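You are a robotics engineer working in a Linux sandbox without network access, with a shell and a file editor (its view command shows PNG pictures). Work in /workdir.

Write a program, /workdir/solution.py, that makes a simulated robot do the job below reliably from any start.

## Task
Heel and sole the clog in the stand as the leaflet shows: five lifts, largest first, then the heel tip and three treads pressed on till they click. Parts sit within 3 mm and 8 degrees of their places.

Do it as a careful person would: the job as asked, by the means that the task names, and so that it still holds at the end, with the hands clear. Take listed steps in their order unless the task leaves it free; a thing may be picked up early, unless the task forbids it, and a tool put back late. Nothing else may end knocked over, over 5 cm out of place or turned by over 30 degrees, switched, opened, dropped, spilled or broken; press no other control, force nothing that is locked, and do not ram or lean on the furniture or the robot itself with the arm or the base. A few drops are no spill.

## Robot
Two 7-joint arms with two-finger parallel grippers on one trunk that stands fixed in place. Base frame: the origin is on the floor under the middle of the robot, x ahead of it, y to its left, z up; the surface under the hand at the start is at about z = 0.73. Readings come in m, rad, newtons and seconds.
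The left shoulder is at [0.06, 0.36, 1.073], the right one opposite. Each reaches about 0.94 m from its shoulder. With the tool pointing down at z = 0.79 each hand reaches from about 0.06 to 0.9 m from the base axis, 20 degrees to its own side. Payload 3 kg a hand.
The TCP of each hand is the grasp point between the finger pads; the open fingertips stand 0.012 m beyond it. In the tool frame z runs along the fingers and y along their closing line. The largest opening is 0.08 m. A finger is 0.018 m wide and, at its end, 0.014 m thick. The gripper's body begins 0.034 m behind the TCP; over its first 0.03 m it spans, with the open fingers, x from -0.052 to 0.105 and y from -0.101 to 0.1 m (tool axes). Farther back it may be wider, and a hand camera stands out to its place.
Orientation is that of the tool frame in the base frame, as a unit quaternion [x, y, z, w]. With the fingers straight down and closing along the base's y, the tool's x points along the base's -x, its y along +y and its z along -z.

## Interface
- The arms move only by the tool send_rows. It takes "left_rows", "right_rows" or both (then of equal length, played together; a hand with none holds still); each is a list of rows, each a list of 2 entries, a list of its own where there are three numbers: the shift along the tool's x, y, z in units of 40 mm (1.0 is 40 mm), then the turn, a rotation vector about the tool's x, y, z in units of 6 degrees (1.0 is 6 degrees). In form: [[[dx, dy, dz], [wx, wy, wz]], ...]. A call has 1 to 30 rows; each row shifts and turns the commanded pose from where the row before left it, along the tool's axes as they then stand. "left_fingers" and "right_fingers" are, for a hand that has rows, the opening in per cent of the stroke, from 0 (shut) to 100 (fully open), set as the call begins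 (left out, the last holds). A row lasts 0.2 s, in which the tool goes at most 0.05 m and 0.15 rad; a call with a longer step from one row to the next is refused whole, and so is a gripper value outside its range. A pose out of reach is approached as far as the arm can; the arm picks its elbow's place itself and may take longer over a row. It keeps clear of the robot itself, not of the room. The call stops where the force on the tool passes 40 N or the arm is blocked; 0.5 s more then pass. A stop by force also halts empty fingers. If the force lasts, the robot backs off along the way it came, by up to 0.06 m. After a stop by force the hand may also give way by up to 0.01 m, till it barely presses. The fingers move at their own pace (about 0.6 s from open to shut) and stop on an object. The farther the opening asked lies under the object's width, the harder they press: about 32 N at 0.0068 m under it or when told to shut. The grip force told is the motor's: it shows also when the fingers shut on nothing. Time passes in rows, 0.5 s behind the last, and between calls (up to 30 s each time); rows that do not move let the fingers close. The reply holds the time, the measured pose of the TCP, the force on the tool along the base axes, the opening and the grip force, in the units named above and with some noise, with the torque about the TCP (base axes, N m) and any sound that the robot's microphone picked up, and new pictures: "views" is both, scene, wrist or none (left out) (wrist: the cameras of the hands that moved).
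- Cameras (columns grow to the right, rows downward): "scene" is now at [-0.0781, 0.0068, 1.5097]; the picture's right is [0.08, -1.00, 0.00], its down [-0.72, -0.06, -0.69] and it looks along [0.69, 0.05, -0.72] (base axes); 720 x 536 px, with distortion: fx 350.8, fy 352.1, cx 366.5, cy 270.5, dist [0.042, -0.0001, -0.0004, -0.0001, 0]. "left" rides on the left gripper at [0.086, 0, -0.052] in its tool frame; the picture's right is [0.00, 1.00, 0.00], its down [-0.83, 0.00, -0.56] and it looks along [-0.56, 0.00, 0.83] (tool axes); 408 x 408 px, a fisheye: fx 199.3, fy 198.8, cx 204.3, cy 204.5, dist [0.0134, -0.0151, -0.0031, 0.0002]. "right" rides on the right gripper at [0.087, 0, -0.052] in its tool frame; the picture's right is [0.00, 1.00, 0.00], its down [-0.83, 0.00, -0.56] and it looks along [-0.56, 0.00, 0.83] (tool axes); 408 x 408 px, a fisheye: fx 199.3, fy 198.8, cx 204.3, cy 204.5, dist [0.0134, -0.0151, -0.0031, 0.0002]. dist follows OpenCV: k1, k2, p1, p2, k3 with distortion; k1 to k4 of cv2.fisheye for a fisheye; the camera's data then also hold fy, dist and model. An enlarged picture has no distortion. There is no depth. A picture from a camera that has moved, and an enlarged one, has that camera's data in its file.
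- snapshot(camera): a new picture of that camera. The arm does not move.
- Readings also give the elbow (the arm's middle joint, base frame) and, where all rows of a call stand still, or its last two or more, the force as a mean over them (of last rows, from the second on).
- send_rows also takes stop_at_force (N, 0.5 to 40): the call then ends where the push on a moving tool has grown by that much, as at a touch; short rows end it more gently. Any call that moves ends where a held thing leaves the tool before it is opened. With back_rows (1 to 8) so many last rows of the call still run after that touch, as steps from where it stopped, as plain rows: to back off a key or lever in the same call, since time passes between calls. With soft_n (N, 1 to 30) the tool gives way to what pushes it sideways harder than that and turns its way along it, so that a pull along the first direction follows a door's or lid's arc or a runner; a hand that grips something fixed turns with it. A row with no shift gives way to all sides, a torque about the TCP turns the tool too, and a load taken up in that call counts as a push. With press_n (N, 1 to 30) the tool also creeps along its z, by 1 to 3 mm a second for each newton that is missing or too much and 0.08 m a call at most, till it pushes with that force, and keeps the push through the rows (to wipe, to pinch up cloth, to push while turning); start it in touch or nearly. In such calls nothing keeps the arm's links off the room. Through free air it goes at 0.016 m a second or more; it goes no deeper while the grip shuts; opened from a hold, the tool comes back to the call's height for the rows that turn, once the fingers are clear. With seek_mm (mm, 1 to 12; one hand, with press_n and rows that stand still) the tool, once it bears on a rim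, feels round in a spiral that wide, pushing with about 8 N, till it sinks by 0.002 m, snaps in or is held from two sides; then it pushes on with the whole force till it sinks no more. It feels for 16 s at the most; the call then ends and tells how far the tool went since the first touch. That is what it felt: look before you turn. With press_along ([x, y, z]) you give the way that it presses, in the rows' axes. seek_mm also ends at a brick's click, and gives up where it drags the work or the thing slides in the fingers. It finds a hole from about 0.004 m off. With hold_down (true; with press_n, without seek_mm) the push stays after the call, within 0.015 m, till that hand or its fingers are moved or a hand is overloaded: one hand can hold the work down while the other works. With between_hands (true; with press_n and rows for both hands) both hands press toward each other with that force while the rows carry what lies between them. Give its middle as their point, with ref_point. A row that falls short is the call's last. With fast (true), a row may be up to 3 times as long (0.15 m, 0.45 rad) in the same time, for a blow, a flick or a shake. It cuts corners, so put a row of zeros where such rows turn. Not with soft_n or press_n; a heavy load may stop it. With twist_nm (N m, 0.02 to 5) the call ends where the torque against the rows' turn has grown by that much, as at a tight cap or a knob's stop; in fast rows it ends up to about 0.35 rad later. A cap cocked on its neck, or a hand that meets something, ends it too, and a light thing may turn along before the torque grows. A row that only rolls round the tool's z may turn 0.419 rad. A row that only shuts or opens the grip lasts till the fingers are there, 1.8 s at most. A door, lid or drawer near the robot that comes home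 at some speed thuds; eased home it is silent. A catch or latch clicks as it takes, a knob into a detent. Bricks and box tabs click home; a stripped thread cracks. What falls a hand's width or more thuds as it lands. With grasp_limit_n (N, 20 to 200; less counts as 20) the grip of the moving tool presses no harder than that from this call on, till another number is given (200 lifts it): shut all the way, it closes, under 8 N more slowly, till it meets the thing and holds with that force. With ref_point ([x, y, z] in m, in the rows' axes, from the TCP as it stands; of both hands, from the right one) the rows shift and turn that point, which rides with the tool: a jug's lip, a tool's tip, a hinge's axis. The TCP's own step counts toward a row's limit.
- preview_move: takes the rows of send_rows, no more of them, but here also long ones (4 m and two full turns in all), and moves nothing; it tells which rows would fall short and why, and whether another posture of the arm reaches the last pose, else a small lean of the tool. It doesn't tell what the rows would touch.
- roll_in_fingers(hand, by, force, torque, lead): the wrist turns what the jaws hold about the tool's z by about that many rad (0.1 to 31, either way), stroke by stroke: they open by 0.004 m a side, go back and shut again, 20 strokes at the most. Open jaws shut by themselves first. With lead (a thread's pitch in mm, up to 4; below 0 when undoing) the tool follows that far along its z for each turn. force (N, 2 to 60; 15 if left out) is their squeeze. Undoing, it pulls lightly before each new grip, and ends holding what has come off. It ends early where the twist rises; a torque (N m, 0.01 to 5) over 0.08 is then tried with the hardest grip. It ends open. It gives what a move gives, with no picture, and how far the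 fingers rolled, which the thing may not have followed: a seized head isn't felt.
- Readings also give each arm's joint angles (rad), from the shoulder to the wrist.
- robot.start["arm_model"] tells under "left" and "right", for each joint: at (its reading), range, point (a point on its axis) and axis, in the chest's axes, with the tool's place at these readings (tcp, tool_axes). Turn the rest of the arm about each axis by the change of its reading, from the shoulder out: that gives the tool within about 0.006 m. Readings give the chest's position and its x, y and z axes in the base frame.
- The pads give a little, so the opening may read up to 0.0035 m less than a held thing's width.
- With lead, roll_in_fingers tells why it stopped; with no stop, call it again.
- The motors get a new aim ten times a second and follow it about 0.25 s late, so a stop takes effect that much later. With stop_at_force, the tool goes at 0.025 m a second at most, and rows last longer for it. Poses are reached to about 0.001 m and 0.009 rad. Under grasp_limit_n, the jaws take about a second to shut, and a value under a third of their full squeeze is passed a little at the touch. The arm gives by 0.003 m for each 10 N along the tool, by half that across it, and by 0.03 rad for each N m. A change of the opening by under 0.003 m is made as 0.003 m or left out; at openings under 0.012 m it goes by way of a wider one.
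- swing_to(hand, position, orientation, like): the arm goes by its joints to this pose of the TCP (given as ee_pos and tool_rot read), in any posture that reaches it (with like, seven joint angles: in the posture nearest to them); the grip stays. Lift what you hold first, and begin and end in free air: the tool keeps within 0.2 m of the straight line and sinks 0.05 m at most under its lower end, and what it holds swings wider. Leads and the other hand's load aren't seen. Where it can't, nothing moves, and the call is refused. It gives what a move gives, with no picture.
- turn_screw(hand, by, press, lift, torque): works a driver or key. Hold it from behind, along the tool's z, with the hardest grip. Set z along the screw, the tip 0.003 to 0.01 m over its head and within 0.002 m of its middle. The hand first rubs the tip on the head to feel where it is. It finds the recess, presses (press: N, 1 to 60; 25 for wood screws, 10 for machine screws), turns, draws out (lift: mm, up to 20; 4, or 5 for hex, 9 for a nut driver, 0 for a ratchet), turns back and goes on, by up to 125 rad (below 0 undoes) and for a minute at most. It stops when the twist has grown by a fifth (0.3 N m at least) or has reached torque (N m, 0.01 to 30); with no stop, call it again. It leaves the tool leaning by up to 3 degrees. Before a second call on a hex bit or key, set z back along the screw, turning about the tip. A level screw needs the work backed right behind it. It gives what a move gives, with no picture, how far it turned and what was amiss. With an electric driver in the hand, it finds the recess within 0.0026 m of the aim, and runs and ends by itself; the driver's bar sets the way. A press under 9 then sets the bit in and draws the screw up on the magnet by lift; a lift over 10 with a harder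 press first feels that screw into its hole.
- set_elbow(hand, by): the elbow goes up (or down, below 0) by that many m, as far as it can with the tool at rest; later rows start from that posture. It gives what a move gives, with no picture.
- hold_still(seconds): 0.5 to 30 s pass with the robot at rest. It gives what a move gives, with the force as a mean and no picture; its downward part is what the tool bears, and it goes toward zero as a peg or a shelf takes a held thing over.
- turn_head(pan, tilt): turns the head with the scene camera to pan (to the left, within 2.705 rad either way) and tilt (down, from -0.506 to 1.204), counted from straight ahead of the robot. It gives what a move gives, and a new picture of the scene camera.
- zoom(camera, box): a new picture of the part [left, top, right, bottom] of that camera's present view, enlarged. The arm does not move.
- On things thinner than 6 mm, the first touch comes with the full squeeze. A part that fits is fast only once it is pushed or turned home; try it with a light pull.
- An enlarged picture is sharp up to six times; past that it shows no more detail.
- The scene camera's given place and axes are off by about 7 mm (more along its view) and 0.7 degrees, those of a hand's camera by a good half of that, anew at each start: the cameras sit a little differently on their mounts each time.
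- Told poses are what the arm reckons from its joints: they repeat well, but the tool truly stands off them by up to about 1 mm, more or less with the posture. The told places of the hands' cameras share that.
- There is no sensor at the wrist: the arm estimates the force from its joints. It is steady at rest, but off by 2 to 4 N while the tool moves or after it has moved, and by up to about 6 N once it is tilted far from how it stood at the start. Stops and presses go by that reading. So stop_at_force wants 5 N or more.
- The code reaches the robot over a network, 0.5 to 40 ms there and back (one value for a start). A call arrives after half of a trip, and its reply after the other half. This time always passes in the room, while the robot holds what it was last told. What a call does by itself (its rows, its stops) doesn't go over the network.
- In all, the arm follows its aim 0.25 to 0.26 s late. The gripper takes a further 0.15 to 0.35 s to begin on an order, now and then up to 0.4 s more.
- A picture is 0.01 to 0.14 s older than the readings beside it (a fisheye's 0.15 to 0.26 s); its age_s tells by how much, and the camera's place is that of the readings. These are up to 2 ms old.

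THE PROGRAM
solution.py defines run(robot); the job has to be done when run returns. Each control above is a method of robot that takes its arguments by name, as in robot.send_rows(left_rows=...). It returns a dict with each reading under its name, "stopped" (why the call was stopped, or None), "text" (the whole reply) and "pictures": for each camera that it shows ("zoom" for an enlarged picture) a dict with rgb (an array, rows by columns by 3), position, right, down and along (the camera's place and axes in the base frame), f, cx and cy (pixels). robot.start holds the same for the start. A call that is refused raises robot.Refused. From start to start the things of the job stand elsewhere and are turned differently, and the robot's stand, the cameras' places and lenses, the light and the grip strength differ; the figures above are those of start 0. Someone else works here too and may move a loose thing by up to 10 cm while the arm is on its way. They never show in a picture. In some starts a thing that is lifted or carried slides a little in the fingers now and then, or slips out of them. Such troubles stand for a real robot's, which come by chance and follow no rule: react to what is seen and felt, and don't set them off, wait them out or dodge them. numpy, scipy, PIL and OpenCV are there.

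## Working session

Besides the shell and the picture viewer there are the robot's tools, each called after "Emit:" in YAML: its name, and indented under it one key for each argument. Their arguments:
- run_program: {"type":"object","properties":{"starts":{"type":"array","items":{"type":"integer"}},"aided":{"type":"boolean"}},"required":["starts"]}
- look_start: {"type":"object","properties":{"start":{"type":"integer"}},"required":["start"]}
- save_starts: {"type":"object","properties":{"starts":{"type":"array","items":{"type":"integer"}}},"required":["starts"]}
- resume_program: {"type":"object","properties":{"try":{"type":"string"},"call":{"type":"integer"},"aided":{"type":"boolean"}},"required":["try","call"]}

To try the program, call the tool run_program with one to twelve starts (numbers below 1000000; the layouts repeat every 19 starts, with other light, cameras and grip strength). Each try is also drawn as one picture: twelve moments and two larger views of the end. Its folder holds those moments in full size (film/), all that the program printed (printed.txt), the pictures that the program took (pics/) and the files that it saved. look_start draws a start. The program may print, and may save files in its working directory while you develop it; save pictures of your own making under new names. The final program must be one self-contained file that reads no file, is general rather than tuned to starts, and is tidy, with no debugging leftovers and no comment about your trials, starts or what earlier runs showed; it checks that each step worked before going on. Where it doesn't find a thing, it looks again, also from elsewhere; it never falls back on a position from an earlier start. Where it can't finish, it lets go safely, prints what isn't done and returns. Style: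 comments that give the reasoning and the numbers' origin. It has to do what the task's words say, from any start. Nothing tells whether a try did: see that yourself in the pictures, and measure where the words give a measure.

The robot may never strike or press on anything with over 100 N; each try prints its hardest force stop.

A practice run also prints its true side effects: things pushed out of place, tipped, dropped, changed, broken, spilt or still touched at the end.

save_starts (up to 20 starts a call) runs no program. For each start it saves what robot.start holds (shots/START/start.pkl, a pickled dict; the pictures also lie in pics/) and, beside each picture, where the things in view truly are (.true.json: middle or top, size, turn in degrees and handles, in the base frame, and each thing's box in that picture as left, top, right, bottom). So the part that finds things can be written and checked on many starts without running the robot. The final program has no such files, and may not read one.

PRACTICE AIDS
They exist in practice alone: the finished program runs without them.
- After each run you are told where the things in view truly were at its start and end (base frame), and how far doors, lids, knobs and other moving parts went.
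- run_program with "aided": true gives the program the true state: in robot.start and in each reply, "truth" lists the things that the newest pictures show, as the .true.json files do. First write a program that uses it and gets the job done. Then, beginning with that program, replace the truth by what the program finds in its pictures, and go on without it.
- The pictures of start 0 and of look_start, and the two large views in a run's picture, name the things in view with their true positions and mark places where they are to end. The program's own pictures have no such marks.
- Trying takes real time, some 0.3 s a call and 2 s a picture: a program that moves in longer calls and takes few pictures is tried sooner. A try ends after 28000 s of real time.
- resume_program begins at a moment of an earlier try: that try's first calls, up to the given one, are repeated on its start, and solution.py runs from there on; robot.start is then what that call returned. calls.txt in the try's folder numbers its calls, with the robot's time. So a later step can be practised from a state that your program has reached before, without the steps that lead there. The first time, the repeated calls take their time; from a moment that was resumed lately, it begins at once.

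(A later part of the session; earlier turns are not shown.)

```bash
cd /workdir && cat src/c_vision.py
```

```text
# ---------------------------------------------------------------------------------------------
# Pictures, and fitting shapes to them
# ---------------------------------------------------------------------------------------------

HELD = (3, 3, 2, 3, 3, 6)           # how far a held part may be off a guess: x, y, z and three turns


def camera_pose(picture):
    matrix = np.eye(4)
    axes = np.array([picture["right"], picture["down"], picture["along"]], float).T
    matrix[:3, :3] = Rotation.from_matrix(axes).as_matrix()
    matrix[:3, 3] = 1000 * np.asarray(picture["position"], float)
    return matrix


def project(lens, camera, points):
    """Pixels of points, for a pinhole, radially distorting or fisheye lens."""
    local = apply(inverse(camera), points)
    sideways = np.hypot(local[:, 0], local[:, 1]) + 1e-9
    if lens.get("model") == "fisheye":
        angle = np.minimum(np.arctan2(sideways, local[:, 2]), 1.5)
        radius = angle * np.polyval(np.r_[lens["dist"][::-1], 1], angle ** 2)
    else:
        radius = np.minimum(sideways / np.maximum(local[:, 2], 1e-3), 5.0)
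        if lens.get("model") == "radial":
            radius = radius * (1 + lens["dist"][0] * radius ** 2)
    focal = [lens["f"], lens.get("fy", lens["f"])]
    return local[:, :2] * (radius / sideways)[:, None] * focal + [lens["cx"], lens["cy"]]


def sample(image, pixels):
    return cv2.remap(image, pixels.astype(np.float32), None, cv2.INTER_LINEAR,
                     borderMode=cv2.BORDER_REPLICATE)


def plane_grid(frame, xs, ys, z=0.0):
    """Points of a level grid in a frame, indexed [x, y]."""
    grid = np.stack(np.meshgrid(xs, ys, [z], indexing="ij"), axis=-1)[:, :, 0]
    return apply(frame, grid.reshape(-1, 3))


class View:
    """A picture and where it was taken from. A hand's view follows that hand's calibration."""

    def __init__(self, picture, arm=None):
        self.lens, self.arm, self.told = picture, arm, camera_pose(picture)
        self.blockers = []
        if arm:
            # The camera's axes are told ten times finer than the tool's quaternion.
            self.tool = self.told @ inverse(arm.told_mount)
            self.tool[:3, 3] = arm.tool[:3, 3]
            self.opening = arm.opening
            self.blockers = hand_blockers(self.tool, arm.opening)
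        lab = cv2.cvtColor(np.asarray(picture["rgb"], np.float32) / 255, cv2.COLOR_RGB2Lab)
        self.lab = cv2.GaussianBlur(lab, (0, 0), 0.8)
        self.size = np.array(lab.shape[1::-1])
        # Most of any picture is plain, so its median gradient is its grain.
        self.grain = max(0.3, np.median(np.linalg.norm(self.lab[2:] - self.lab[:-2], axis=2)) / 2)

    @property
    def camera(self):
        return self.tool @ self.arm.mount if self.arm else self.told

    @property
    def eye(self):
        return self.camera[:3, 3]

    def project(self, points):
        return project(self.lens, self.camera, points)

    def scale(self, point):
        """Pixels per mm at a point."""
        sight = point - self.eye
        ends = self.project(np.array([point, point + unit(np.cross(self.camera[:3, 1], sight))]))
        return max(0.05, np.linalg.norm(ends[1] - ends[0]))

    def sees(self, points, blockers=None):
        """Which points are in the picture and, if blockers are given, not hidden."""
        pixels = self.project(points)
        seen = np.all((pixels > 3) & (pixels < self.size - 4), axis=1)
        if self.lens.get("model") == "fisheye":             # its corners are black
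            seen &= np.linalg.norm(pixels - self.size / 2, axis=1) < 0.51 * self.size[0]
        if blockers is not None:
            seen[seen] = ~hidden(self.eye, points[seen], self.blockers + list(blockers))
        return seen


class Edges:
    """The picture's edges next to a predicted contour: one search across each of its points."""

    def __init__(self, view, points, tangents, frame, reach):
        self.view, self.points = view, points
        placed = apply(frame, points)
        at = view.project(placed)
        along = unit(view.project(placed + 0.1 * tangents @ frame[:3, :3].T) - at)
        self.normals = along[:, ::-1] * [1, -1]
        self.scale = view.scale(placed.mean(axis=0))
        span = max(3, int(round(reach * self.scale)))
        steps = np.arange(-span - 1, span + 2)
        lines = at[:, None] + steps[:, None] * self.normals[:, None]
        profile = np.mean([sample(view.lab, lines + aside * along[:, None]) for aside in (-1, 0, 1)], axis=0)
        slope = np.linalg.norm(profile[:, 2:] - profile[:, :-2], axis=2) / 2
        before, here, after = slope[:, :-2], slope[:, 1:-1], slope[:, 2:]
        merit = here * ((here > before) & (here >= after)) * np.exp(-(steps[2:-2] / span) ** 2)
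        best = (np.arange(len(points)), merit.argmax(axis=1))
        bend = np.minimum(before[best] - 2 * here[best] + after[best], -1e-6)
        offset = steps[2:-2][best[1]] + np.clip((before[best] - after[best]) / (2 * bend), -0.5, 0.5)
        self.found = at + offset[:, None] * self.normals
        self.weights = np.clip(merit[best] / view.grain / 3 - 0.5, 0, 1)
        # The shapes are known to about 0.15 mm, an edge is found to about 0.4 px.
        self.sigma = np.hypot(0.15 * self.scale, 0.4)
        self.tolerance = max(1.5, span / 3 / self.sigma)

    def misses(self, frame, camera):
        """How far the contour lies from the edges, in standard deviations."""
        at = project(self.view.lens, camera, apply(frame, self.points))
        return np.sum((at - self.found) * self.normals, axis=1) / self.sigma


def contour_edges(view, shape, where, reach, blockers):
    """Edges for the visible contour of a shape, or None if next to nothing of it shows."""
    points, tangents = shape.contour(apply(inverse(where), view.eye), view.scale(where[:3, 3]) > 3)
    seen = view.sees(apply(where, points), blockers)
    return Edges(view, points[seen], tangents[seen], where, reach) if seen.sum() >= 15 else None


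def adjust(misses, matches, sigmas, drift):
    """One robust Gauss-Newton step. The unknowns have already drifted from their prior values."""
    weights = np.concatenate([edges.weights for edges in matches])
    tolerance = np.concatenate([np.full(len(edges.weights), edges.tolerance) for edges in matches])
    start = misses(np.zeros(len(sigmas)))
    jacobian = np.array([(misses(step) - start) / 0.01 for step in 0.01 * np.eye(len(sigmas))]).T
    stiffness = 1 / np.square(sigmas)
    step = np.zeros(len(sigmas))
    for _ in range(8):
        # Neighbouring points err alike, so each counts as a third of a measurement.
        trust = weights / 3 / (1 + ((start + jacobian @ step) / tolerance) ** 2)
        step = -np.linalg.solve(jacobian.T @ (jacobian * trust[:, None]) + np.diag(stiffness),
                                jacobian.T @ (trust * start) + stiffness * drift)
    return step


def agreement(matches, where):
    """The share of the visible contour that lies on an edge of the picture."""
    return float(np.mean(np.concatenate(
        [edges.weights / (1 + (edges.misses(where, edges.view.camera) / 2) ** 4) for edges in matches])))


def fit(shape, guess, views, sigmas, blockers=(), reaches=(3.0, 2.0, 1.2, 0.8)):
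    """Refine a pose against the views. Returns the pose and its agreement, 0 to 1."""
    where = guess
    for reach in reaches:
        matches = [edges for view in views if (edges := contour_edges(view, shape, where, reach, blockers))]
        if not matches:
            return guess, 0.0

        def misses(step):
            moved = where @ pose(*step)
            return np.concatenate([edges.misses(moved, edges.view.camera) for edges in matches])

        where = where @ pose(*adjust(misses, matches, sigmas, difference(guess, where)))
    return where, agreement(matches, where)


def contrast(part, where, views, blockers):
    """The share of a part's border whose colour outside differs from that of the part's top."""
    differs = []
    for view in views:
        facing = np.sum((apply(inverse(where), view.eye) - part.rim) * part.outward, axis=1) > 0
        inside = apply(where, part.rim - 2.5 * part.outward + part.height * UP)
        outside = apply(where, part.rim + 2.5 * part.outward + part.height * np.outer(~facing, UP))
        seen = view.sees(inside, blockers) & view.sees(outside, blockers)
        if seen.sum() >= 15:
            # Lightness counts half, as shadows change it.
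            inner, outer = (sample(view.lab, view.project(points[seen])[None])[0] * [0.5, 1, 1]
                            for points in (inside, outside))
            spread, step = (np.linalg.norm(colours - np.median(inner, axis=0), axis=1) for colours in (inner, outer))
            differs.append(np.clip(step / (np.percentile(spread, 75) + 1.0) - 1, 0, 1))
    return float(np.mean(np.concatenate(differs))) if differs else 0.0


def fit_part(part, guess, views, sigmas, blockers=()):
    """Like fit, but the score also asks that the part stands out from what is round it."""
    where, score = fit(part, guess, views, sigmas, blockers)
    return where, score * contrast(part, where, views, blockers)


DIRECTIONS = 18


def edge_maps(view, frame, half, step, z, blockers):
    """For each direction, how well an edge runs that way on a plane seen in the view."""
    axis = np.arange(-half, half + 1) * step
    points = plane_grid(frame, axis, axis, z)
    shape = (len(axis), len(axis))
    shrink = max(1.0, step * view.scale(frame[:3, 3]))
    source = view.lab if shrink < 1.5 else cv2.GaussianBlur(view.lab, (0, 0), 0.45 * shrink)
    flat = sample(source, view.project(points).reshape(*shape, 2))
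    dx, dy = (cv2.Sobel(flat, -1, *order, scale=1 / 8) for order in ((0, 1), (1, 0)))
    xx, yy, xy = (dx * dx).sum(axis=2), (dy * dy).sum(axis=2), (dx * dy).sum(axis=2)
    unseen = ~view.sees(points, blockers).reshape(shape)
    floor = 1.0 + 2 * np.median(np.sqrt(xx + yy))
    maps = []
    for angle in np.arange(DIRECTIONS) * np.pi / DIRECTIONS:
        c, s = np.cos(angle), np.sin(angle)
        along = np.sqrt(abs(c * c * xx + 2 * c * s * xy + s * s * yy))
        across = np.sqrt(abs(s * s * xx - 2 * c * s * xy + c * c * yy))
        response = np.clip((across - along) / (across + floor), 0, 1).astype(np.float32)
        response = cv2.dilate(response, np.ones((3, 3), np.uint8))
        response[unseen] = 0.3                  # what is hidden speaks neither for nor against
        maps.append((255 * response).astype(np.uint8))
    return np.array(maps)


def search(view, shapes, frame, radius, yaws, step, blockers=()):
    """Slide and turn the shapes' contours over the plane of frame, within radius of its origin.

    Returns the best (score, shape, pose) of each shape and yaw, best first."""
    shifts = int(np.ceil(radius / step))
    margin = int((max(shape.radius for shape in shapes) + 25) / step)
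    plane_z = shapes[0].plane_z
    maps = edge_maps(view, frame, shifts + margin, step, plane_z, blockers)
    windows = sliding_window_view(maps, (2 * shifts + 1,) * 2, axis=(1, 2))
    eye = apply(inverse(frame), view.eye)

    def on_plane(points):
        return (eye + (points - eye) * ((eye[2] - plane_z) / (eye[2] - points[:, 2]))[:, None])[:, :2]

    results = []
    for shape, yaw in itertools.product(shapes, yaws):
        turn = pose(yaw=yaw)
        points, tangents = shape.contour(apply(turn.T, eye))
        flat = on_plane(apply(turn, points))
        heading = on_plane(apply(turn, points + 0.1 * tangents)) - flat
        direction = np.round(np.arctan2(heading[:, 1], heading[:, 0]) / np.pi * DIRECTIONS).astype(int)
        cells = np.clip(np.round(flat / step).astype(int) + margin, 0, 2 * margin)
        scores = windows[direction % DIRECTIONS, cells[:, 0], cells[:, 1]].sum(axis=0, dtype=np.uint32)
        best = np.array(np.unravel_index(scores.argmax(), scores.shape))
        results.append((scores.max() / 255 / len(points), shape, frame @ pose(*(best - shifts) * step, yaw=yaw)))
    return sorted(results, key=lambda result: -result[0])


def fit_held(part, view, grip, widely=True):
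    """How a part sits in the fingers now. Returns the tool's pose in its frame and the agreement."""
    guess = view.tool @ inverse(grip)

    def between_pads(where):
        rim = apply(inverse(view.tool) @ where, part.rim + part.height / 2 * UP)
        sides = rim[abs(rim[:, 0]) < 9, 1]
        return np.array([sides.min(), sides.max()]) if len(sides) else np.zeros(2)

    def attempt(start):
        # The pads give by 1.1 mm; what more the opening lacks, rubber has given.
        lack = np.ptp(between_pads(start)) - view.opening - 1.1
        along = unit((inverse(start) @ view.tool)[:3, 1] * [1, 1, 0])
        where, score = fit(part.squeezed(along, 0 if part.holes else np.clip(lack, 0, 2.5)), start, [view], HELD)
        score *= abs(between_pads(where) - np.array([-0.5, 0.5]) * view.opening).max() < 3
        # Of two fits that are about as good, the one nearer to how it sat before is the likelier.
        return score - np.dot(apart(guess, where), (0.006, 0.003)), where, score

    best = attempt(guess)
    # It may have turned as the jaws shut, slid down, or swung about their closing line.
    for swing, sunk in itertools.product((0, 10, -10, 22, -22, 36, -36) if widely else (), (0, 4)):
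        if best[2] > 0.8:
            break
        frame = view.tool @ pose(z=6 + sunk, about_y=swing) @ pose(z=-6) @ inverse(grip)
        start = search(view, [part], frame, 14, range(-48, 49, 3), 1.0)[0][2]
        best = max(best, attempt(start), key=lambda result: result[0])
    return inverse(best[1]) @ view.tool, best[2]


def calibrate(arm, views, clog, blockers):
    """Fit a hand camera's mount, and the clog with it, to views taken with open fingers.

    The pads tie the camera to the tool; the clog, seen from several sides, shows its tilt.
    Returns the clog's pose and its agreement."""
    sigmas = np.array([5, 5, 8, 0.7, 0.7, 0.7, 20, 20, 5, 0.15, 0.15, 5])
    guess = clog
    for reach in (8, 5, 3, 2, 1.2, 1.2):
        pads = [Edges(view, *pad_edges(view.opening), view.tool, min(reach, 1.5))
                for view in views if view.sees(apply(view.tool, pad_edges(view.opening)[0])).all()]
        rims = [edges for view in views if (edges := contour_edges(view, CLOG, clog, reach, blockers))]
        if not rims:
            return guess, 0.0

        def misses(step):
            mount, moved = arm.mount @ pose(*step[:6]), clog @ pose(*step[6:])
            return np.concatenate([edges.misses(edges.view.tool, edges.view.tool @ mount) for edges in pads]
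                                  + [edges.misses(moved, edges.view.tool @ mount) for edges in rims])

        step = adjust(misses, pads + rims, sigmas,
                      np.r_[difference(arm.told_mount, arm.mount), difference(guess, clog)])
        arm.mount, clog = arm.mount @ pose(*step[:6]), clog @ pose(*step[6:])
    return clog, agreement(rims, clog)


def find_pads(arm, views):
    """A first correction of a hand camera's mount: the shift that puts the pads on their edges."""
    points, tangents = pad_edges(views[0].opening)
    shifts = plane_grid(np.eye(4), *[np.arange(-12, 12.1, 0.75)] * 2)
    best = (-1.0, None)
    slopes = np.mean([np.square([cv2.Sobel(view.lab[:, :, 0], -1, *order) for order in ((1, 0), (0, 1))])
                      for view in views], axis=0) ** 0.25
    for depth in np.arange(-21, 21.1, 1.5):
        offsets = (shifts + depth * UP) @ arm.told_mount[:3, :3].T
        at = project(views[0].lens, arm.told_mount, (points - offsets[:, None]).reshape(-1, 3))
        at = at.reshape(len(offsets), -1, 2)
        level = abs(tangents[:, 1])             # edges along y run level in the picture
        contrast = level * (sample(slopes[1], at) - sample(slopes[0], at) / 2) + (1 - level) * sample(slopes[0], at)
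        scores = contrast.mean(axis=1)
        if scores.max() > best[0]:
            best = (scores.max(), offsets[scores.argmax()])
    arm.mount = pose(*best[1]) @ arm.told_mount
```

```bash
cd /workdir && cat src/d_arm.py src/e_bench.py
```

```text
# ---------------------------------------------------------------------------------------------
# The arms
# ---------------------------------------------------------------------------------------------

ROW_MM, ROW_DEGREES, ROWS_PER_CALL = 40.0, 6.0, 30      # units and limit of send_rows
STILL = [[0.0, 0.0, 0.0], [0.0, 0.0, 0.0]]


class Arm:
    """One arm with its hand camera. It keeps track of the pose that it has been commanded to."""

    def __init__(self, robot, side):
        self.robot, self.side = robot, side
        self.outward = 1 if side == "left" else -1
        self.reading = robot.start
        self.lens = robot.start["pictures"][side]
        self.aim = self.tool
        self.clicked = False                    # set when a click is heard while this arm moves
        self.told_mount = inverse(self.tool) @ camera_pose(self.lens)
        self.mount = self.told_mount
        shoulder = np.add(robot.start["chest position"], robot.start["arm_model"][side]["point"][0])
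        self.shoulder = 1000 * shoulder

    @property
    def tool(self):
        matrix = np.eye(4)
        matrix[:3, :3] = Rotation.from_quat(self.reading[self.side + "_tool_rot"]).as_matrix()
        matrix[:3, 3] = 1000 * np.array(self.reading[self.side + "_ee_pos"])
        return matrix

    @property
    def opening(self):
        return 1000 * self.reading[self.side + "_grip_width"]

    def stretch(self, tool):
        """Distance from the shoulder to the wrist, which lies 207 mm up and 88 mm aside."""
        along = tool[:3, 2]
        offset = self.shoulder - (tool[:3, 3] - 207 * along)
        return np.linalg.norm(offset - 88 * unit(offset - (offset @ along) * along))

    def twist(self, tool):
        """The last joint's angle, counted from the middle of its range of 164 degrees each way."""
        bearing = np.degrees(np.arctan2(*(tool[:3, 3] - self.shoulder)[1::-1]))
        return wrap(self.outward * (yaw_of(tool) - 180 - bearing) + 45)

    def reaches(self, tool):
        # preview_move puts the limit at a stretch of 720 mm.
        return self.stretch(tool) < 714 and abs(self.twist(tool)) < 150

    def rows_through(self, poses, step, turn):
        rows, here = [], self.aim
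        for there in poses:
            shift, spin = np.split(difference(here, there), 2)
            count = int(np.ceil(max(np.linalg.norm(shift) / step, np.linalg.norm(spin) / turn, 1e-6)))
            for done in range(count):
                axes = pose(0, 0, 0, *spin * done / count)[:3, :3]
                rows.append([(shift @ axes / count / ROW_MM).tolist(), (spin / count / ROW_DEGREES).tolist()])
            here = there
        return rows

    def previews_well(self, *poses):
        """Whether the robot itself finds the poses in reach, one after the other."""
        path = self.turning_path(self.aim, poses[0], 90, 1000) + list(poses[1:])
        reply = self.robot.preview_move(**{self.side + "_rows": self.rows_through(path, 1000, 120)})
        return "fall short" not in reply["text"]

    def send(self, rows, opening=None, **options):
        if opening is not None:
            options[self.side + "_fingers"] = float(np.clip(100 * opening / STROKE, 0, 100))
        self.reading = self.robot.send_rows(**{self.side + "_rows": rows}, **options)
        self.clicked |= "snap" in str(self.reading.get("heard"))
        return self.reading

    def move(self, *poses, step=40.0, **options):
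        """Go through the poses and come to rest. False if a force or a lost load stopped the arm."""
        for _ in range(3):
            # Pictures are up to 0.26 s old, and the tool creeps for a second after its last row.
            rows = self.rows_through(poses, step, 7.5) + [STILL] * 4
            for first in range(0, len(rows), ROWS_PER_CALL):
                if self.send(rows[first:first + ROWS_PER_CALL], **options)["stopped"]:
                    self.aim = self.tool
                    return False
            distance, angle = apart(poses[-1], self.tool)
            if distance < 4.0 and angle < 2.0:
                # Friction leaves the tool a little off its aim; leaning the reckoned aim toward
                # the reading keeps it from drifting without copying that noise.
                self.aim = poses[-1] @ pose(*0.25 * difference(poses[-1], self.tool))
                return True
            self.aim, poses = self.tool, poses[-1:]
        raise Trouble(f"the {self.side} arm falls short of its goal")

    def feel(self, goal, step):
        """Move by short rows until something is touched. True if nothing was."""
        # The force reading is off by up to 4 N in motion.
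        return self.move(goal, step=step, stop_at_force=8.0)

    def press(self, force):
        """Push straight down for a while."""
        down = -self.tool[2, :3]
        self.send([STILL] * 10, press_n=force, press_along=down.tolist())
        self.aim = self.tool

    def settle(self, target):
        """Work off what friction has left between the tool and the target."""
        for _ in range(3):
            error = difference(self.tool, target)
            if np.linalg.norm(error[:3]) < 0.4 and np.linalg.norm(error[3:]) < 0.5:
                break
            self.move(self.aim @ pose(*0.8 * error))

    def grip(self, opening):
        self.send([STILL] * 6, opening)

    def look(self):
        return View(self.robot.snapshot(camera=self.side)["pictures"][self.side], self)

    def look_at(self, points, margin=8.0):
        """An enlarged view of the points and margin mm round them."""
        camera = self.tool @ self.mount
        pixels = project(self.lens, camera, points)
        size = self.lens["rgb"].shape[0]
        margin *= self.lens["f"] / np.linalg.norm(np.mean(points, axis=0) - camera[:3, 3])
        # Under a sixth of the picture shows no more detail; over two thirds it is too skewed.
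        side = int(np.clip(np.ptp(pixels, axis=0).max() + 2 * margin, size / 6, size / 1.5))
        corner = np.clip((pixels.min(axis=0) + pixels.max(axis=0) - side) / 2, 0, size - side)
        left, top = corner.astype(int).tolist()
        reply = self.robot.zoom(camera=self.side, box=[left, top, left + side, top + side])
        return View(reply["pictures"]["zoom"], self)

    def turning_path(self, start, end, turn=20.0, step=80.0):
        """Poses from start to end that take the last joint the way round that its range allows."""
        swing = self.outward * (self.twist(end) - self.twist(start))
        swing += wrap(yaw_of(end) - yaw_of(start) - swing)
        rest = difference(pose(yaw=swing) @ start, end)[3:]
        count = int(max(abs(swing) / turn, apart(start, end)[0] / step)) + 1
        poses = []
        for share in np.arange(1, count + 1) / count:
            between = pose(yaw=share * swing) @ start @ pose(0, 0, 0, *share * rest)
            between[:3, 3] = (1 - share) * start[:3, 3] + share * end[:3, 3]
            poses.append(between)
        return poses




# ---------------------------------------------------------------------------------------------
# The bench: where the mat, the clog and the parts are, and how high everything stands
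# ---------------------------------------------------------------------------------------------

CELL = 2.5
GRID_X, GRID_Y = np.arange(150, 1150, CELL), np.arange(-850, 850, CELL)
GRID = plane_grid(np.eye(4), GRID_X, GRID_Y, TABLE_Z + MAT_THICK / 2)
GRID_SHAPE = (len(GRID_X), len(GRID_Y))

LIKELY, SEEN = 0.3, 0.5             # scores of a fit; the grain of wood or a shadow gets about 0.2
LYING = (10, 10, 1.0, 1, 1, 10)     # how far a part may lie off a guess: x, y, z and three turns


def disc(radius):
    return cv2.getStructuringElement(cv2.MORPH_ELLIPSE, (2 * int(round(radius / CELL)) + 1,) * 2)


def cells_of(points):
    cells = np.round((points - GRID[0])[:, :2] / CELL).astype(int)
    return np.clip(cells, 0, np.subtract(GRID_SHAPE, 1))


def heights_of(solids):
    """The top of the highest of some (solid, pose) over each cell of the grid; 0 where none is."""
    heights = np.zeros(GRID_SHAPE, np.float32)
    for solid, where in solids:
        cells = cells_of(apply(where, solid.corners))
        window = tuple(slice(low, high + 1) for low, high in zip(cells.min(axis=0), cells.max(axis=0)))
        places = GRID.reshape(*GRID_SHAPE, 3)[window]
        tops = solid.top(where, places.reshape(-1, 3)[:, :2]).reshape(places.shape[:2])
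        heights[window] = np.maximum(heights[window], tops)
    return heights


def on_grid(view):
    """A view's colours where it would see the bare bench."""
    return sample(view.lab, view.project(GRID).reshape(*GRID_SHAPE, 2))


def find_mat(view):
    """Roughly, the rectangle that is most teal inside and least around; None if there is none."""
    lab = on_grid(view)
    teal = (lab[..., 1] < -2.0) & (lab[..., 2] < 8) & view.sees(GRID).reshape(GRID_SHAPE)
    inner = tuple((2 * MAT.half[::-1] / CELL).astype(int))
    outer = tuple(((2 * MAT.half[::-1] + 80) / CELL).astype(int))
    best = (0.25, None)
    for yaw in range(-90, 90, 3):
        turn = cv2.getRotationMatrix2D((len(GRID_Y) / 2, len(GRID_X) / 2), -yaw, 1)
        turned = cv2.warpAffine(teal.astype(np.float32), turn, GRID_SHAPE[::-1])
        within, around = (cv2.boxFilter(turned, -1, size, normalize=False, borderType=cv2.BORDER_CONSTANT)
                          for size in (inner, outer))
        _, score, _, cell = cv2.minMaxLoc((1.5 * within - 0.5 * around) / np.prod(inner))
        if score > best[0]:
            column, row = cv2.invertAffineTransform(turn) @ [*cell, 1]
            best = (score, pose(GRID_X[0] + row * CELL, GRID_Y[0] + column * CELL, TABLE_Z + MAT_THICK, yaw=yaw))
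    return best[1]


class Relief:
    """How high things stand all over the bench, to keep the hand off them."""

    def __init__(self, heights):
        self.heights = heights
        self.grown = {margin: cv2.dilate(heights, disc(margin)) for margin in (2.5, 5.0, 10.0)}

    def clash(self, tool, opening, roomy=False, shut_to=np.inf):
        """How far the hand would have to rise from this pose to be clear, also while it shuts."""
        def depth(points, margin):
            points = apply(tool, points)
            return np.max(self.grown[margin][tuple(cells_of(points).T)] - points[:, 2])

        gaps = [opening, *np.arange(opening, min(shut_to, opening), -20)[1:]]
        finger = np.concatenate([FINGER_POINTS + [0, gap / 2, 0] for gap in gaps])
        return max(0.0, depth(np.r_[finger, finger * [1, -1, 1]], 5.0 if roomy else 2.5) + 1.0,
                   depth(HAND_POINTS, 10.0 if roomy else 5.0) + 3.0)


class Bench:
    """All that is known of the bench."""

    def __init__(self):
        self.mat = self.clog = self.sample = None
        self.mounted = []
        self.spots = []                         # where something lies: {part: (pose, score)} each
        self.bare = np.zeros(GRID_SHAPE, bool)  # cells seen to bear nothing, or only a part
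        self.pale = np.zeros(GRID_SHAPE, int)   # views that show a cell pale, less those that show it bare

    @property
    def unmounted(self):
        return [part for part in PARTS if part not in self.mounted]

    @property
    def loose(self):
        """The likeliest way to share the spots among the parts: {part: pose}."""
        parts = self.unmounted
        scores = np.array([[spot.get(part, (None, 0.0))[1] for part in parts] for spot in self.spots])
        pairs = zip(*linear_sum_assignment(scores.reshape(len(self.spots), len(parts)), maximize=True))
        return {parts[column]: self.spots[row][parts[column]][0] for row, column in pairs
                if scores[row, column] > LIKELY}

    def ground(self, points):
        return self.mat[2, 3] - MAT_THICK * (MAT.beyond(self.mat, points) > 0)

    def rest(self, part, where, nudge=0.0):
        """How a part lies at this place and heading: flat, or from the mat's edge to the table.

        It rests on the facet, under its weight, of the hull of the ground below its rim. With
        nudge, its weight is taken to act that much nearer to the low side."""
        flat = pose(*where[:2, 3], yaw=yaw_of(where))
        rim, weight = apply(flat, part.rim), apply(flat, part.centroid)
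        rim[:, 2] = self.ground(rim)
        weight[:2] += nudge * unit(np.sum((rim - weight)[:, :2] * (rim[:, 2:].mean() - rim[:, 2:]), axis=0))
        planes = ConvexHull(np.r_[rim, [weight]]).equations
        planes = planes[planes[:, 2] > 0.5]
        plane = planes[np.argmin(-(planes @ [*weight[:2], 0, 1]) / planes[:, 2])]
        height = -(plane @ [*where[:2, 3], 0, 1]) / plane[2]
        return pose(*where[:2, 3], height, *np.degrees(np.cross(UP, plane[:3]))) @ pose(yaw=yaw_of(where))

    def stacked(self):
        """The mounted parts, as blockers."""
        return [(part.solid, self.clog @ part.seat, 1.0) for part in self.mounted]

    def blockers(self):
        """Both clogs with all that is on them."""
        return [(solid, self.clog, 1.5) for solid in CLOG.body + CLOG.stand] + self.stacked() \
            + [(solid, self.sample, 1.5) for solid in SAMPLE.body if self.sample is not None]

    # -- finding things ------------------------------------------------------------------------

    def chart(self, overviews, views):
        """Find the mat's edges, the finished clog, the bare ground and the parts."""
        rough = find_mat(overviews[0])
        rough = at_height(self.mat if rough is None else rough, self.clog[2, 3])
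        self.mat, _ = fit(MAT, rough, views, (20, 20, 0.05, 0.02, 0.02, 5), self.blockers(), (25, 12, 6, 3, 2))
        self.find_sample(overviews, views)
        self.spots = []
        for view in views:
            self.note_bare(view)
        self.find_parts(views, self.mat[:3, 3], np.inf)

    def guesses(self, shape, views):
        """Likely poses of a clog on the mat, best first: lying along it, then turned any way."""
        along = [yaw_of(self.mat) + side + off for side in (90, -90) for off in range(-9, 10, 3)]
        for yaws in (along, range(0, 360, 3)):
            hits = [search(view, [shape], pose(*tile), 30, yaws, 3.0)[0]
                    for tile in plane_grid(self.mat, np.arange(-120, 121, 60), np.arange(-300, 301, 60))
                    for view in views if view.sees(tile[None])[0]]
            yield [where for _, _, where in sorted(hits, key=lambda hit: -hit[0])]

    def find_clog(self, arm, views):
        """Find the clog in the first of an arm's views, and calibrate its camera on all of them."""
        uncalibrated = arm.mount
        for guesses in self.guesses(CLOG, views[:1]):
            for guess in guesses[:5]:
                self.clog, score = calibrate(arm, views, guess, ())
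                if score > 0.62:
                    return True
                arm.mount = uncalibrated
        return False

    def find_sample(self, overviews, views):
        """Find the finished clog. If that fails, it remains as ground that was never seen bare."""
        self.sample = None
        for guesses in self.guesses(SAMPLE, overviews):
            guesses = [guess for guess in guesses if apart(guess, self.clog)[0] > 90][:20]
            fits = [fit(SAMPLE, guess, self.best_views(views, guess[:3, 3] + 50 * UP, 5),
                        (10, 10, 0.3, 0.2, 0.2, 5), self.blockers(), (6, 4, 2.5)) for guess in guesses]
            where, score = max(fits, key=lambda result: result[1])
            if score > 0.55:
                self.sample = where
                return

    def best_views(self, views, place, count):
        """The views that show a place largest, most from above and least hidden."""
        ring = circle(place + 5 * UP, 35, np.arange(0, 360, 30))[0]
        blockers = self.blockers()
        worth = [view.sees(ring, blockers).mean() ** 2 * view.scale(place) * unit(view.eye - place)[2] ** 2
                 for view in views]
        return [views[index] for index in np.argsort(worth)[::-1][:count] if worth[index] > 0.08]

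    def match(self, part, views, near, radius):
        """The best fit of a part lying within radius of a pose: (pose, score)."""
        blockers = self.blockers()
        hits = search(views[0], [part], near, radius, range(0, 360, 10), 1.5, blockers)
        # A tread looks much the same either way round, and a part that is about to tip over the
        # mat's edge may lie flat or not.
        turned = next(hit for hit in hits if apart(hit[2], hits[0][2])[1] > 150)
        guesses = []
        for (score, _, where), nudge in itertools.product((hits[0], turned), (-4, 4)):
            sight = views[0].eye - where[:3, 3]
            rise = self.rest(part, where, nudge)[2, 3] - where[2, 3]
            guess = self.rest(part, pose(*sight * rise / sight[2]) @ where, nudge)
            if score > hits[0][0] - 0.15 and all(apart(guess, other)[1] > 2 for other in guesses):
                guesses.append(guess)
        return max((fit_part(part, guess, views, LYING, blockers) for guess in guesses), key=lambda result: result[1])

    def identify(self, views, near, radius):
        return {part: self.match(part, views, near, radius) for part in self.unmounted}

    def find_parts(self, views, centre, radius):
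        """Search the bench within radius of centre, and note the spots where a part may lie."""
        blockers, leaflet = self.blockers(), self.leaflet()
        frames = [pose(*place[:2], self.ground(place[None])[0]) for place in
                  plane_grid(self.mat, np.arange(-330, 271, 60), np.arange(-540, 541, 60))]
        # Parts that hang over the mat's edge slope by 7 to 23 degrees.
        frames += [self.mat @ pose(*place, *14 * along) for place, along in zip(MAT.rim[::7], MAT.tangents[::7])]
        hits = []
        for frame in frames:
            if np.linalg.norm(frame[:2, 3] - centre[:2]) < radius:
                for view in self.best_views(views, frame[:3, 3], 2):
                    found = search(view, self.unmounted, frame, 30, range(0, 360, 15), 2.0, blockers)
                    hits += [(score * contrast(part, where, [view], blockers), where)
                             for score, part, where in found[:12]
                             if score > 0.4 and not leaflet[tuple(cells_of(where[None, :3, 3])[0])]]
        places = []
        for _, where in sorted(hits, key=lambda hit: -hit[0]):
            if len(places) < len(self.unmounted) + 5 and all(apart(where, other)[0] > 25 for other in places):
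                places.append(where)
        for where in places:
            if best := self.best_views(views, where[:3, 3], 3):
                self.forget(where)
                self.spots.append(self.identify(best, where, 12))

    def forget(self, where):
        """Strike out what was thought to lie at this place."""
        self.spots = [spot for spot in self.spots
                      if apart(max(spot.values(), key=lambda entry: entry[1])[0], where)[0] > 22]

    def confirm(self, part, where):
        """Note a part that has been seen from close by. This outweighs every guess."""
        self.forget(where)
        self.spots = [spot for spot in self.spots if set(spot) != {part}] + [{part: (where, 3.0)}]
        self.bare |= cv2.dilate(heights_of([(part.solid, where)]), disc(8)) > 0

    # -- what stands in the hand's way ---------------------------------------------------------

    def note_bare(self, view):
        """Note where a view shows the colour of the mat or the table that belongs there."""
        lab = on_grid(view).reshape(-1, 3)
        hue = lab[:, 1:] / (lab[:, :1] + 16)                # the same in light and shade
        beyond, seen = MAT.beyond(self.mat, GRID), view.sees(GRID)
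        seen[seen] = ~hidden(view.eye, GRID[seen], view.blockers + self.blockers())
        in_front = GRID[:, 0] < self.mat[0, 3]
        samples = [hue[seen & (beyond < -5)], hue[seen & in_front & (beyond > 5) & (beyond < 150)]]
        if min(map(len, samples)) < 500:
            return
        mat, table = (np.median(colours, axis=0) for colours in samples)
        odd = np.linalg.norm(hue - np.where(beyond[:, None] < 0, mat, table), axis=1) / np.linalg.norm(mat - table)
        bare = seen & (odd < 0.45)
        # The brown pictures on the leaflet are islands.
        patches = cv2.connectedComponents(bare.reshape(GRID_SHAPE).astype(np.uint8))[1]
        bare = np.isin(patches, np.unique(patches.ravel()[bare & (in_front | (beyond < 12))]))
        self.bare |= bare
        self.pale += (seen & ~in_front & (beyond > 5) & (np.linalg.norm(hue, axis=1) < 0.2)).reshape(GRID_SHAPE)
        self.pale -= bare

    def leaflet(self):
        """The cells from the foot of the leaflet on: the only pale, wide thing behind the mat."""
        pale = cv2.morphologyEx((self.pale > 0).astype(np.uint8), cv2.MORPH_OPEN, np.ones((2, 40)))
        return np.maximum.accumulate(pale, axis=0) > 0

    def relief(self, without=None):
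        loose = self.loose
        fixed = [blocker[:2] for blocker in self.blockers()] + [(solid, self.clog) for solid in CLOG.pins]
        known = heights_of(fixed + [(part.solid, where) for part, where in loose.items()])
        unknown = ~self.bare & (cv2.dilate(known, disc(8)) == 0)
        unknown = cv2.morphologyEx(unknown.astype(np.uint8), cv2.MORPH_OPEN, disc(5)) > 0
        # The leaflet leans back at 63 degrees and is 265 mm high; nothing else reaches 90 mm.
        leaflet = self.leaflet()
        heights = self.ground(GRID).reshape(GRID_SHAPE) + np.where(
            leaflet, np.minimum(2.0 * CELL * leaflet.cumsum(axis=0) + 10, 275), 90 * unknown)
        if without in loose:
            known = heights_of(fixed + [(part.solid, where) for part, where in loose.items() if part is not without])
        return Relief(np.maximum(heights, known).astype(np.float32))

    def free_places(self):
        """Level places with room for the fingers and the hand all round, nearest to the clog first."""
        def room(blocked):
            return CELL * cv2.distanceTransform((~blocked).astype(np.uint8), cv2.DIST_L2, 5)

        raised = self.relief().heights - self.ground(GRID).reshape(GRID_SHAPE)
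        mat_edge = abs(MAT.beyond(self.mat, GRID)).reshape(GRID_SHAPE) < CELL
        free = (room((raised > 1) | mat_edge) > 62) & (room(raised > 30) > 125)
        places = GRID.reshape(*GRID_SHAPE, 3)[::8, ::8][free[::8, ::8]]
        places[:, 2] = self.ground(places)
        return places[np.argsort(np.linalg.norm(places - self.clog[:3, 3], axis=1))]
```

```bash
cd /workdir && cat dev/build.sh dev/rec.py dev/lib.py dev/log.py dev/t13.py dev/mont.py
```

```text
#!/bin/bash
# usage: dev/build.sh [final | extra files...]
cd /workdir
if [ "$1" = final ]; then cat src/*.py > solution.py; else cat src/*.py "$@" dev/rec.py > solution.py; fi
python3 -m py_compile solution.py && wc -l solution.py


# ---- development wrapper: records every call --------------------------------------------------
import pickle as _pickle, cv2 as _cv2
class _Rec:
    def __init__(s, robot):
        s._r = robot; s.Refused = robot.Refused; s._f = open('rec.pkl', 'wb'); s.start = robot.start; s.n = 0
        s._put('start', {}, robot.start)
    def _put(s, name, kw, rep):
        rep = dict(rep)
        if rep.get('pictures'):
            rep['pictures'] = {k: dict(p, rgb=_cv2.imencode('.png', p['rgb'], [_cv2.IMWRITE_PNG_COMPRESSION, 1])[1]) for k, p in rep['pictures'].items()}
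        _pickle.dump((name, kw, rep), s._f); s._f.flush()
    def __getattr__(s, name):
        def call(**kw):
            rep = getattr(s._r, name)(**kw); s._put(name, kw, rep); s.n += 1
            if rep.get('stopped') or rep.get('heard'): _log('   [%d] %s: stopped=%s heard=%s' % (s.n, name, (rep.get('stopped') or '')[:110], rep.get('heard')))
            return rep
        return call
_run = run
def run(robot):
    global REC
    REC = _Rec(robot)
    _run(REC)

def DBG(tag,name,info,where=None,view=None,shape=None):
    np.set_printoptions(precision=2,suppress=True,linewidth=200)
    _log('[%d] %s %s %s'%(REC.n,tag,name,str(info).replace('array','').replace('np.float64','')))
    if view is not None:
        with open('dbg.pkl','ab') as f: _pickle.dump(dict(n=REC.n,tag=tag,name=name,where=where,camera=view.camera,tool=view.tool,opening=view.opening,side=view.arm.side,mount=view.arm.mount),f)
        im=np.ascontiguousarray(view.lens['rgb'][:,:,::-1]); pts=apply(where,shape.contour(apply(inverse(where),view.eye),view.scale(where[:3,3])>3)[0])
        for u,v in view.project(pts[view.sees(pts,())]): cv2.circle(im,(int(round(u*16)),int(round(v*16))),14,(255,0,255),-1,cv2.LINE_AA,4)
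        cv2.imwrite('d%03d_%s.jpg'%(REC.n,tag),im)

def SQ(part,grip,arm):
    w=arm.tool@inverse(grip); v=arm.look_at(apply(w,part.solid.corners),7)
    DBG('shut',part.name,arm.opening,v.tool@inverse(grip),v,part)

def _log(t):
    with open('log.txt','a') as f: f.write(t+'\n')
_print=print
def print(*a):
    t=' '.join(map(str,a)); _log('PRINT '+t)
    if 'ot done' in t: _print(t)
import glob, pickle, json, time, sys
import numpy as np, cv2
np.set_printoptions(precision=2, suppress=True, linewidth=170)
exec(compile(''.join(open(f).read() for f in sorted(glob.glob('/workdir/src/*.py'))), 'src', 'exec'))
def DBG(*a): pass
def load(run):
    f=open(f'/workdir/runs/{run}/rec.pkl','rb'); out=[]
    while True:
        try: n,kw,rep=pickle.load(f)
        except EOFError: break
        for p in (rep.get('pictures') or {}).values(): p['rgb']=cv2.imdecode(p['rgb'],1)
        out.append((n,kw,rep))
    return out
class FakeRobot:
    def __init__(s,start): s.start=start
def replay(run):
    """returns arms, list of (index, view), truth"""
    calls=load(run); r=FakeRobot(calls[0][2]); arms={s:Arm(r,s) for s in('left','right')}; views=[]
    for i,(n,kw,rep) in enumerate(calls):
        if 'left_ee_pos' in rep:
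            for a in arms.values(): a.reading=rep
        for k,p in (rep.get('pictures') or {}).items():
            cam=kw.get('camera',k)
            v=View(p,arms.get(cam)); v.i=i; v.kind=k; v.cam=cam; views.append(v)
    return arms,views,calls
NAMES={'largest heel lift':'largest lift','large heel lift':'large lift','medium heel lift':'medium lift','small heel lift':'small lift','smallest heel lift':'smallest lift','black heel tip':'heel tip'}
def truth(start): return json.load(open('/workdir/dev/truth.json'))[str(start%19)]
def true_clog(T):
    for k,dx,dy in (('unfinished wooden clog',0,0),('iron shoe stand',0,0),('teal work mat',55,0),('finished wooden clog',127,-225)):
        if k in T: t=T[k]; c=t['centre']; return pose(1000*c[0]-dx,1000*c[1]-dy,736,yaw=t['yaw'])
def true_part(T,p):
    t=T[p.name]; c=1000*np.array(t['centre']); return pose(c[0],c[1],c[2]-5,yaw=t['yaw'])@pose(*-p.middle)
def draw(view,items,scale=2,crop=None):
    im=np.ascontiguousarray(view.lens['rgb'][:,:,::-1]); im=cv2.resize(im,None,fx=scale,fy=scale,interpolation=cv2.INTER_CUBIC)
    for it in items:
        if len(it)==3:
            shape,where,col=it
            pts,_=shape.contour(apply(inverse(where),view.eye),view.scale(where[:3,3])>3); pts=apply(where,pts)
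        else: pts,col=it
        ok=view.sees(pts,())
        for u,v in (view.project(pts[ok])+0.5)*scale-0.5: cv2.circle(im,(int(round(u*16)),int(round(v*16))),12,col,-1,cv2.LINE_AA,4)
    return im
def sheet(ims,cols,size,out='/workdir/pics/m.png'):
    rows=(len(ims)+cols-1)//cols; W=np.zeros((rows*size,cols*size,3),np.uint8)
    for i,im in enumerate(ims):
        s=size/max(im.shape[:2]); im=cv2.resize(im,None,fx=s,fy=s,interpolation=cv2.INTER_AREA)[:size,:size]
        W[i//cols*size:i//cols*size+im.shape[0],i%cols*size:i%cols*size+im.shape[1]]=im
    cv2.imwrite(out,W)
def calibrated(s):
    arms,views,calls=replay(f'010_start{s}'); T=truth(s); c=true_clog(T); clogs={}
    for side,a in arms.items():
        vs=[v for v in views[3:] if v.cam==side]; wide=[v for v in vs if v.kind!='zoom']
        find_pads(a,wide)
        clogs[side],ag=calibrate(a,wide,c,())
    return arms,views[3:],clogs,T
def surveyed(s,parts=True):
    arms,views,calls=replay(f'010_start{s}'); T=truth(s)
    b=Bench(); b.mat=find_mat(views[0])
    wide={k:[v for v in views[3:] if v.kind!='zoom' and v.cam==k] for k in arms}
    for k,a in arms.items(): find_pads(a,wide[k])
    b.find_clog(arms['left'],wide['left']); calibrate(arms['right'],wide['right'],b.clog,())
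    allv=wide['left']+wide['right']
    b.mat,ag=fit(MAT,at_height(find_mat(allv[0]),b.clog[2,3]),allv,(20,20,.05,.02,.02,5),b.blockers(),(25,12,6,3,2))
    b.find_sample([wide['left'][0],wide['right'][0]],allv)
    for v in allv: b.note_bare(v)
    if parts: b.find_parts(allv,b.mat[:3,3],1000)
    else: b.spots=[{p:(b.rest(p,true_part(T,p)),.8)} for p in PARTS]
    return arms,allv,b,T
def relief_image(r):
    return cv2.applyColorMap(np.clip((r.grown[2.5]-725)*2,0,255).astype(np.uint8),cv2.COLORMAP_JET)[::-1,::-1]
def recal(run,start,upto=29):
    arms,views,calls=replay(run); T=truth(start); c=true_clog(T)
    for side in ('left','right','left'):
        a=arms[side]; vs=[v for v in views[3:] if v.cam==side and v.i<upto and v.kind!='zoom']
        if np.allclose(a.mount,a.told_mount): find_pads(a,vs)
        c,ag=calibrate(a,vs,c,())
    return arms,{v.i:v for v in views},calls,c
def wire(solid,where,n=25):
    h=ConvexHull(solid.corners); out=[]
    for i,(s,nb) in enumerate(zip(h.simplices,h.neighbors)):
        for k in range(3):
            if nb[k]>i and h.equations[i,:3]@h.equations[nb[k],:3]<0.98:
                a,b=[h.points[s[j]] for j in range(3) if j!=k]; out.append(np.linspace(a,b,int(np.linalg.norm(a-b)/1.5)+2))
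    return apply(where,np.concatenate(out))
class _A: pass
BYNAME={p.name:p for p in PARTS}
def dbg(run,want=lambda d:True):
    """debug entries with their views"""
    f=open(f'/workdir/runs/{run}/dbg.pkl','rb'); ds=[]
    while True:
        try: ds.append(pickle.load(f))
        except EOFError: break
    ds=[d for d in ds if want(d)]; need={d['n'] for d in ds}
    f=open(f'/workdir/runs/{run}/rec.pkl','rb'); i=0; pics={}
    while True:
        try: n,kw,rep=pickle.load(f)
        except EOFError: break
        if i in need:
            p=list(rep['pictures'].values())[0]; p['rgb']=cv2.imdecode(p['rgb'],1); pics[i]=(p,rep.get('truth'))
        i+=1
    for d in ds:
        p,t=pics[d['n']]; a=_A(); a.mount=d['mount']; a.told_mount=np.eye(4); a.tool=d['tool']; a.opening=d['opening']; a.side=d['side']
        v=View(p,a); v.tool=d['tool']; v.blockers=hand_blockers(v.tool,v.opening); d['view']=v; d['run']=run; d['part']=BYNAME.get(d['name'])
        d['truth']={NAMES.get(x['name'],x['name']):x for x in t or []}
    return ds
import sys; sys.path.insert(0,'/workdir/dev')
from lib import *
calls=load(sys.argv[1]); a,b=int(sys.argv[2]),int(sys.argv[3])
for i in range(a,min(b+1,len(calls))):
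    n,kw,r=calls[i]
    side='left' if 'left_rows' in kw else 'right' if 'right_rows' in kw else None
    if side and 'time' in r:
        o={k:v for k,v in kw.items() if 'rows' not in k}
        print(i,r['time'],side,len(kw[side+'_rows']),o,np.round(1000*np.array(r[side+'_ee_pos']),1),'w',round(1000*r[side+'_grip_width'],1),'g',r[side+'_grasp_force'],'F',r[side+'_ft_force'],(r.get('stopped') or '')[:60],r.get('heard') or '')
    else:
        t=r.get('truth')
        print(i,n,kw.get('camera',''), [(x['name'],np.round(1000*np.array(x.get('centre',x.get('middle',[0]))),1).tolist(),x.get('yaw')) for x in t if len(sys.argv)>4 and sys.argv[4] in x['name']] if isinstance(t,list) else '')
import sys; sys.path.insert(0,'/workdir/dev')
from lib import *
rng=np.random.default_rng(0); ims=[]; bad=0; n=0
for run in sys.argv[1:]:
    last=None
    for d in dbg(run,lambda d:d['tag'] in('shut','grip')):
        p,v=d['part'],d['view']
        if d['tag']=='shut': grip=inverse(d['where'])@v.tool; continue
        if last is not None and np.allclose(last,v.tool,atol=.5): continue
        last=v.tool
        t=time.time(); g,sc=fit_held(p,v,grip); t=time.time()-t; w=v.tool@inverse(g)
        dd=difference(v.tool@inverse(grip),w); 
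        pg=g@pose(rng.uniform(-3,3),0,rng.uniform(-1,5),0,rng.uniform(-12,12),rng.uniform(-3,3))
        g2,sc2=fit_held(p,v,pg); e=difference(w,v.tool@inverse(g2)); n+=1
        flag=abs(e[:2]).max()>.6 or sc<.7
        if flag or not p.holes or abs(dd).max()>1.3: print(run,d['n'],p.name,dd,'%.2f %.1fs'%(sc,t),'| perturbed',e,'%.2f'%sc2,'<<<'*int(flag))
        if flag: bad+=1; ims.append(draw(v,[(p,w,(255,0,255)),(p,v.tool@inverse(g2),(0,255,0))],1))
        grip=g
print(bad,n); 
if ims: sheet(ims[:12],4,400)
import sys,glob
from PIL import Image, ImageDraw
def mont(files,out,cols=4,size=408):
    ims=[Image.open(f).convert('RGB') for f in files]
    rows=(len(ims)+cols-1)//cols
    W=Image.new('RGB',(cols*size,rows*size))
    for i,(im,f) in enumerate(zip(ims,files)):
        s=size/max(im.size); im=im.resize((int(im.size[0]*s),int(im.size[1]*s)),Image.LANCZOS)
        ImageDraw.Draw(im).text((2,2),f.split('/')[-1][:-4],fill=(255,255,0))
        W.paste(im,((i%cols)*size,(i//cols)*size))
    W.save(out)
if __name__=='__main__':
    mont(sys.argv[3:],'/workdir/pics/m.png',int(sys.argv[1]),int(sys.argv[2]))
```

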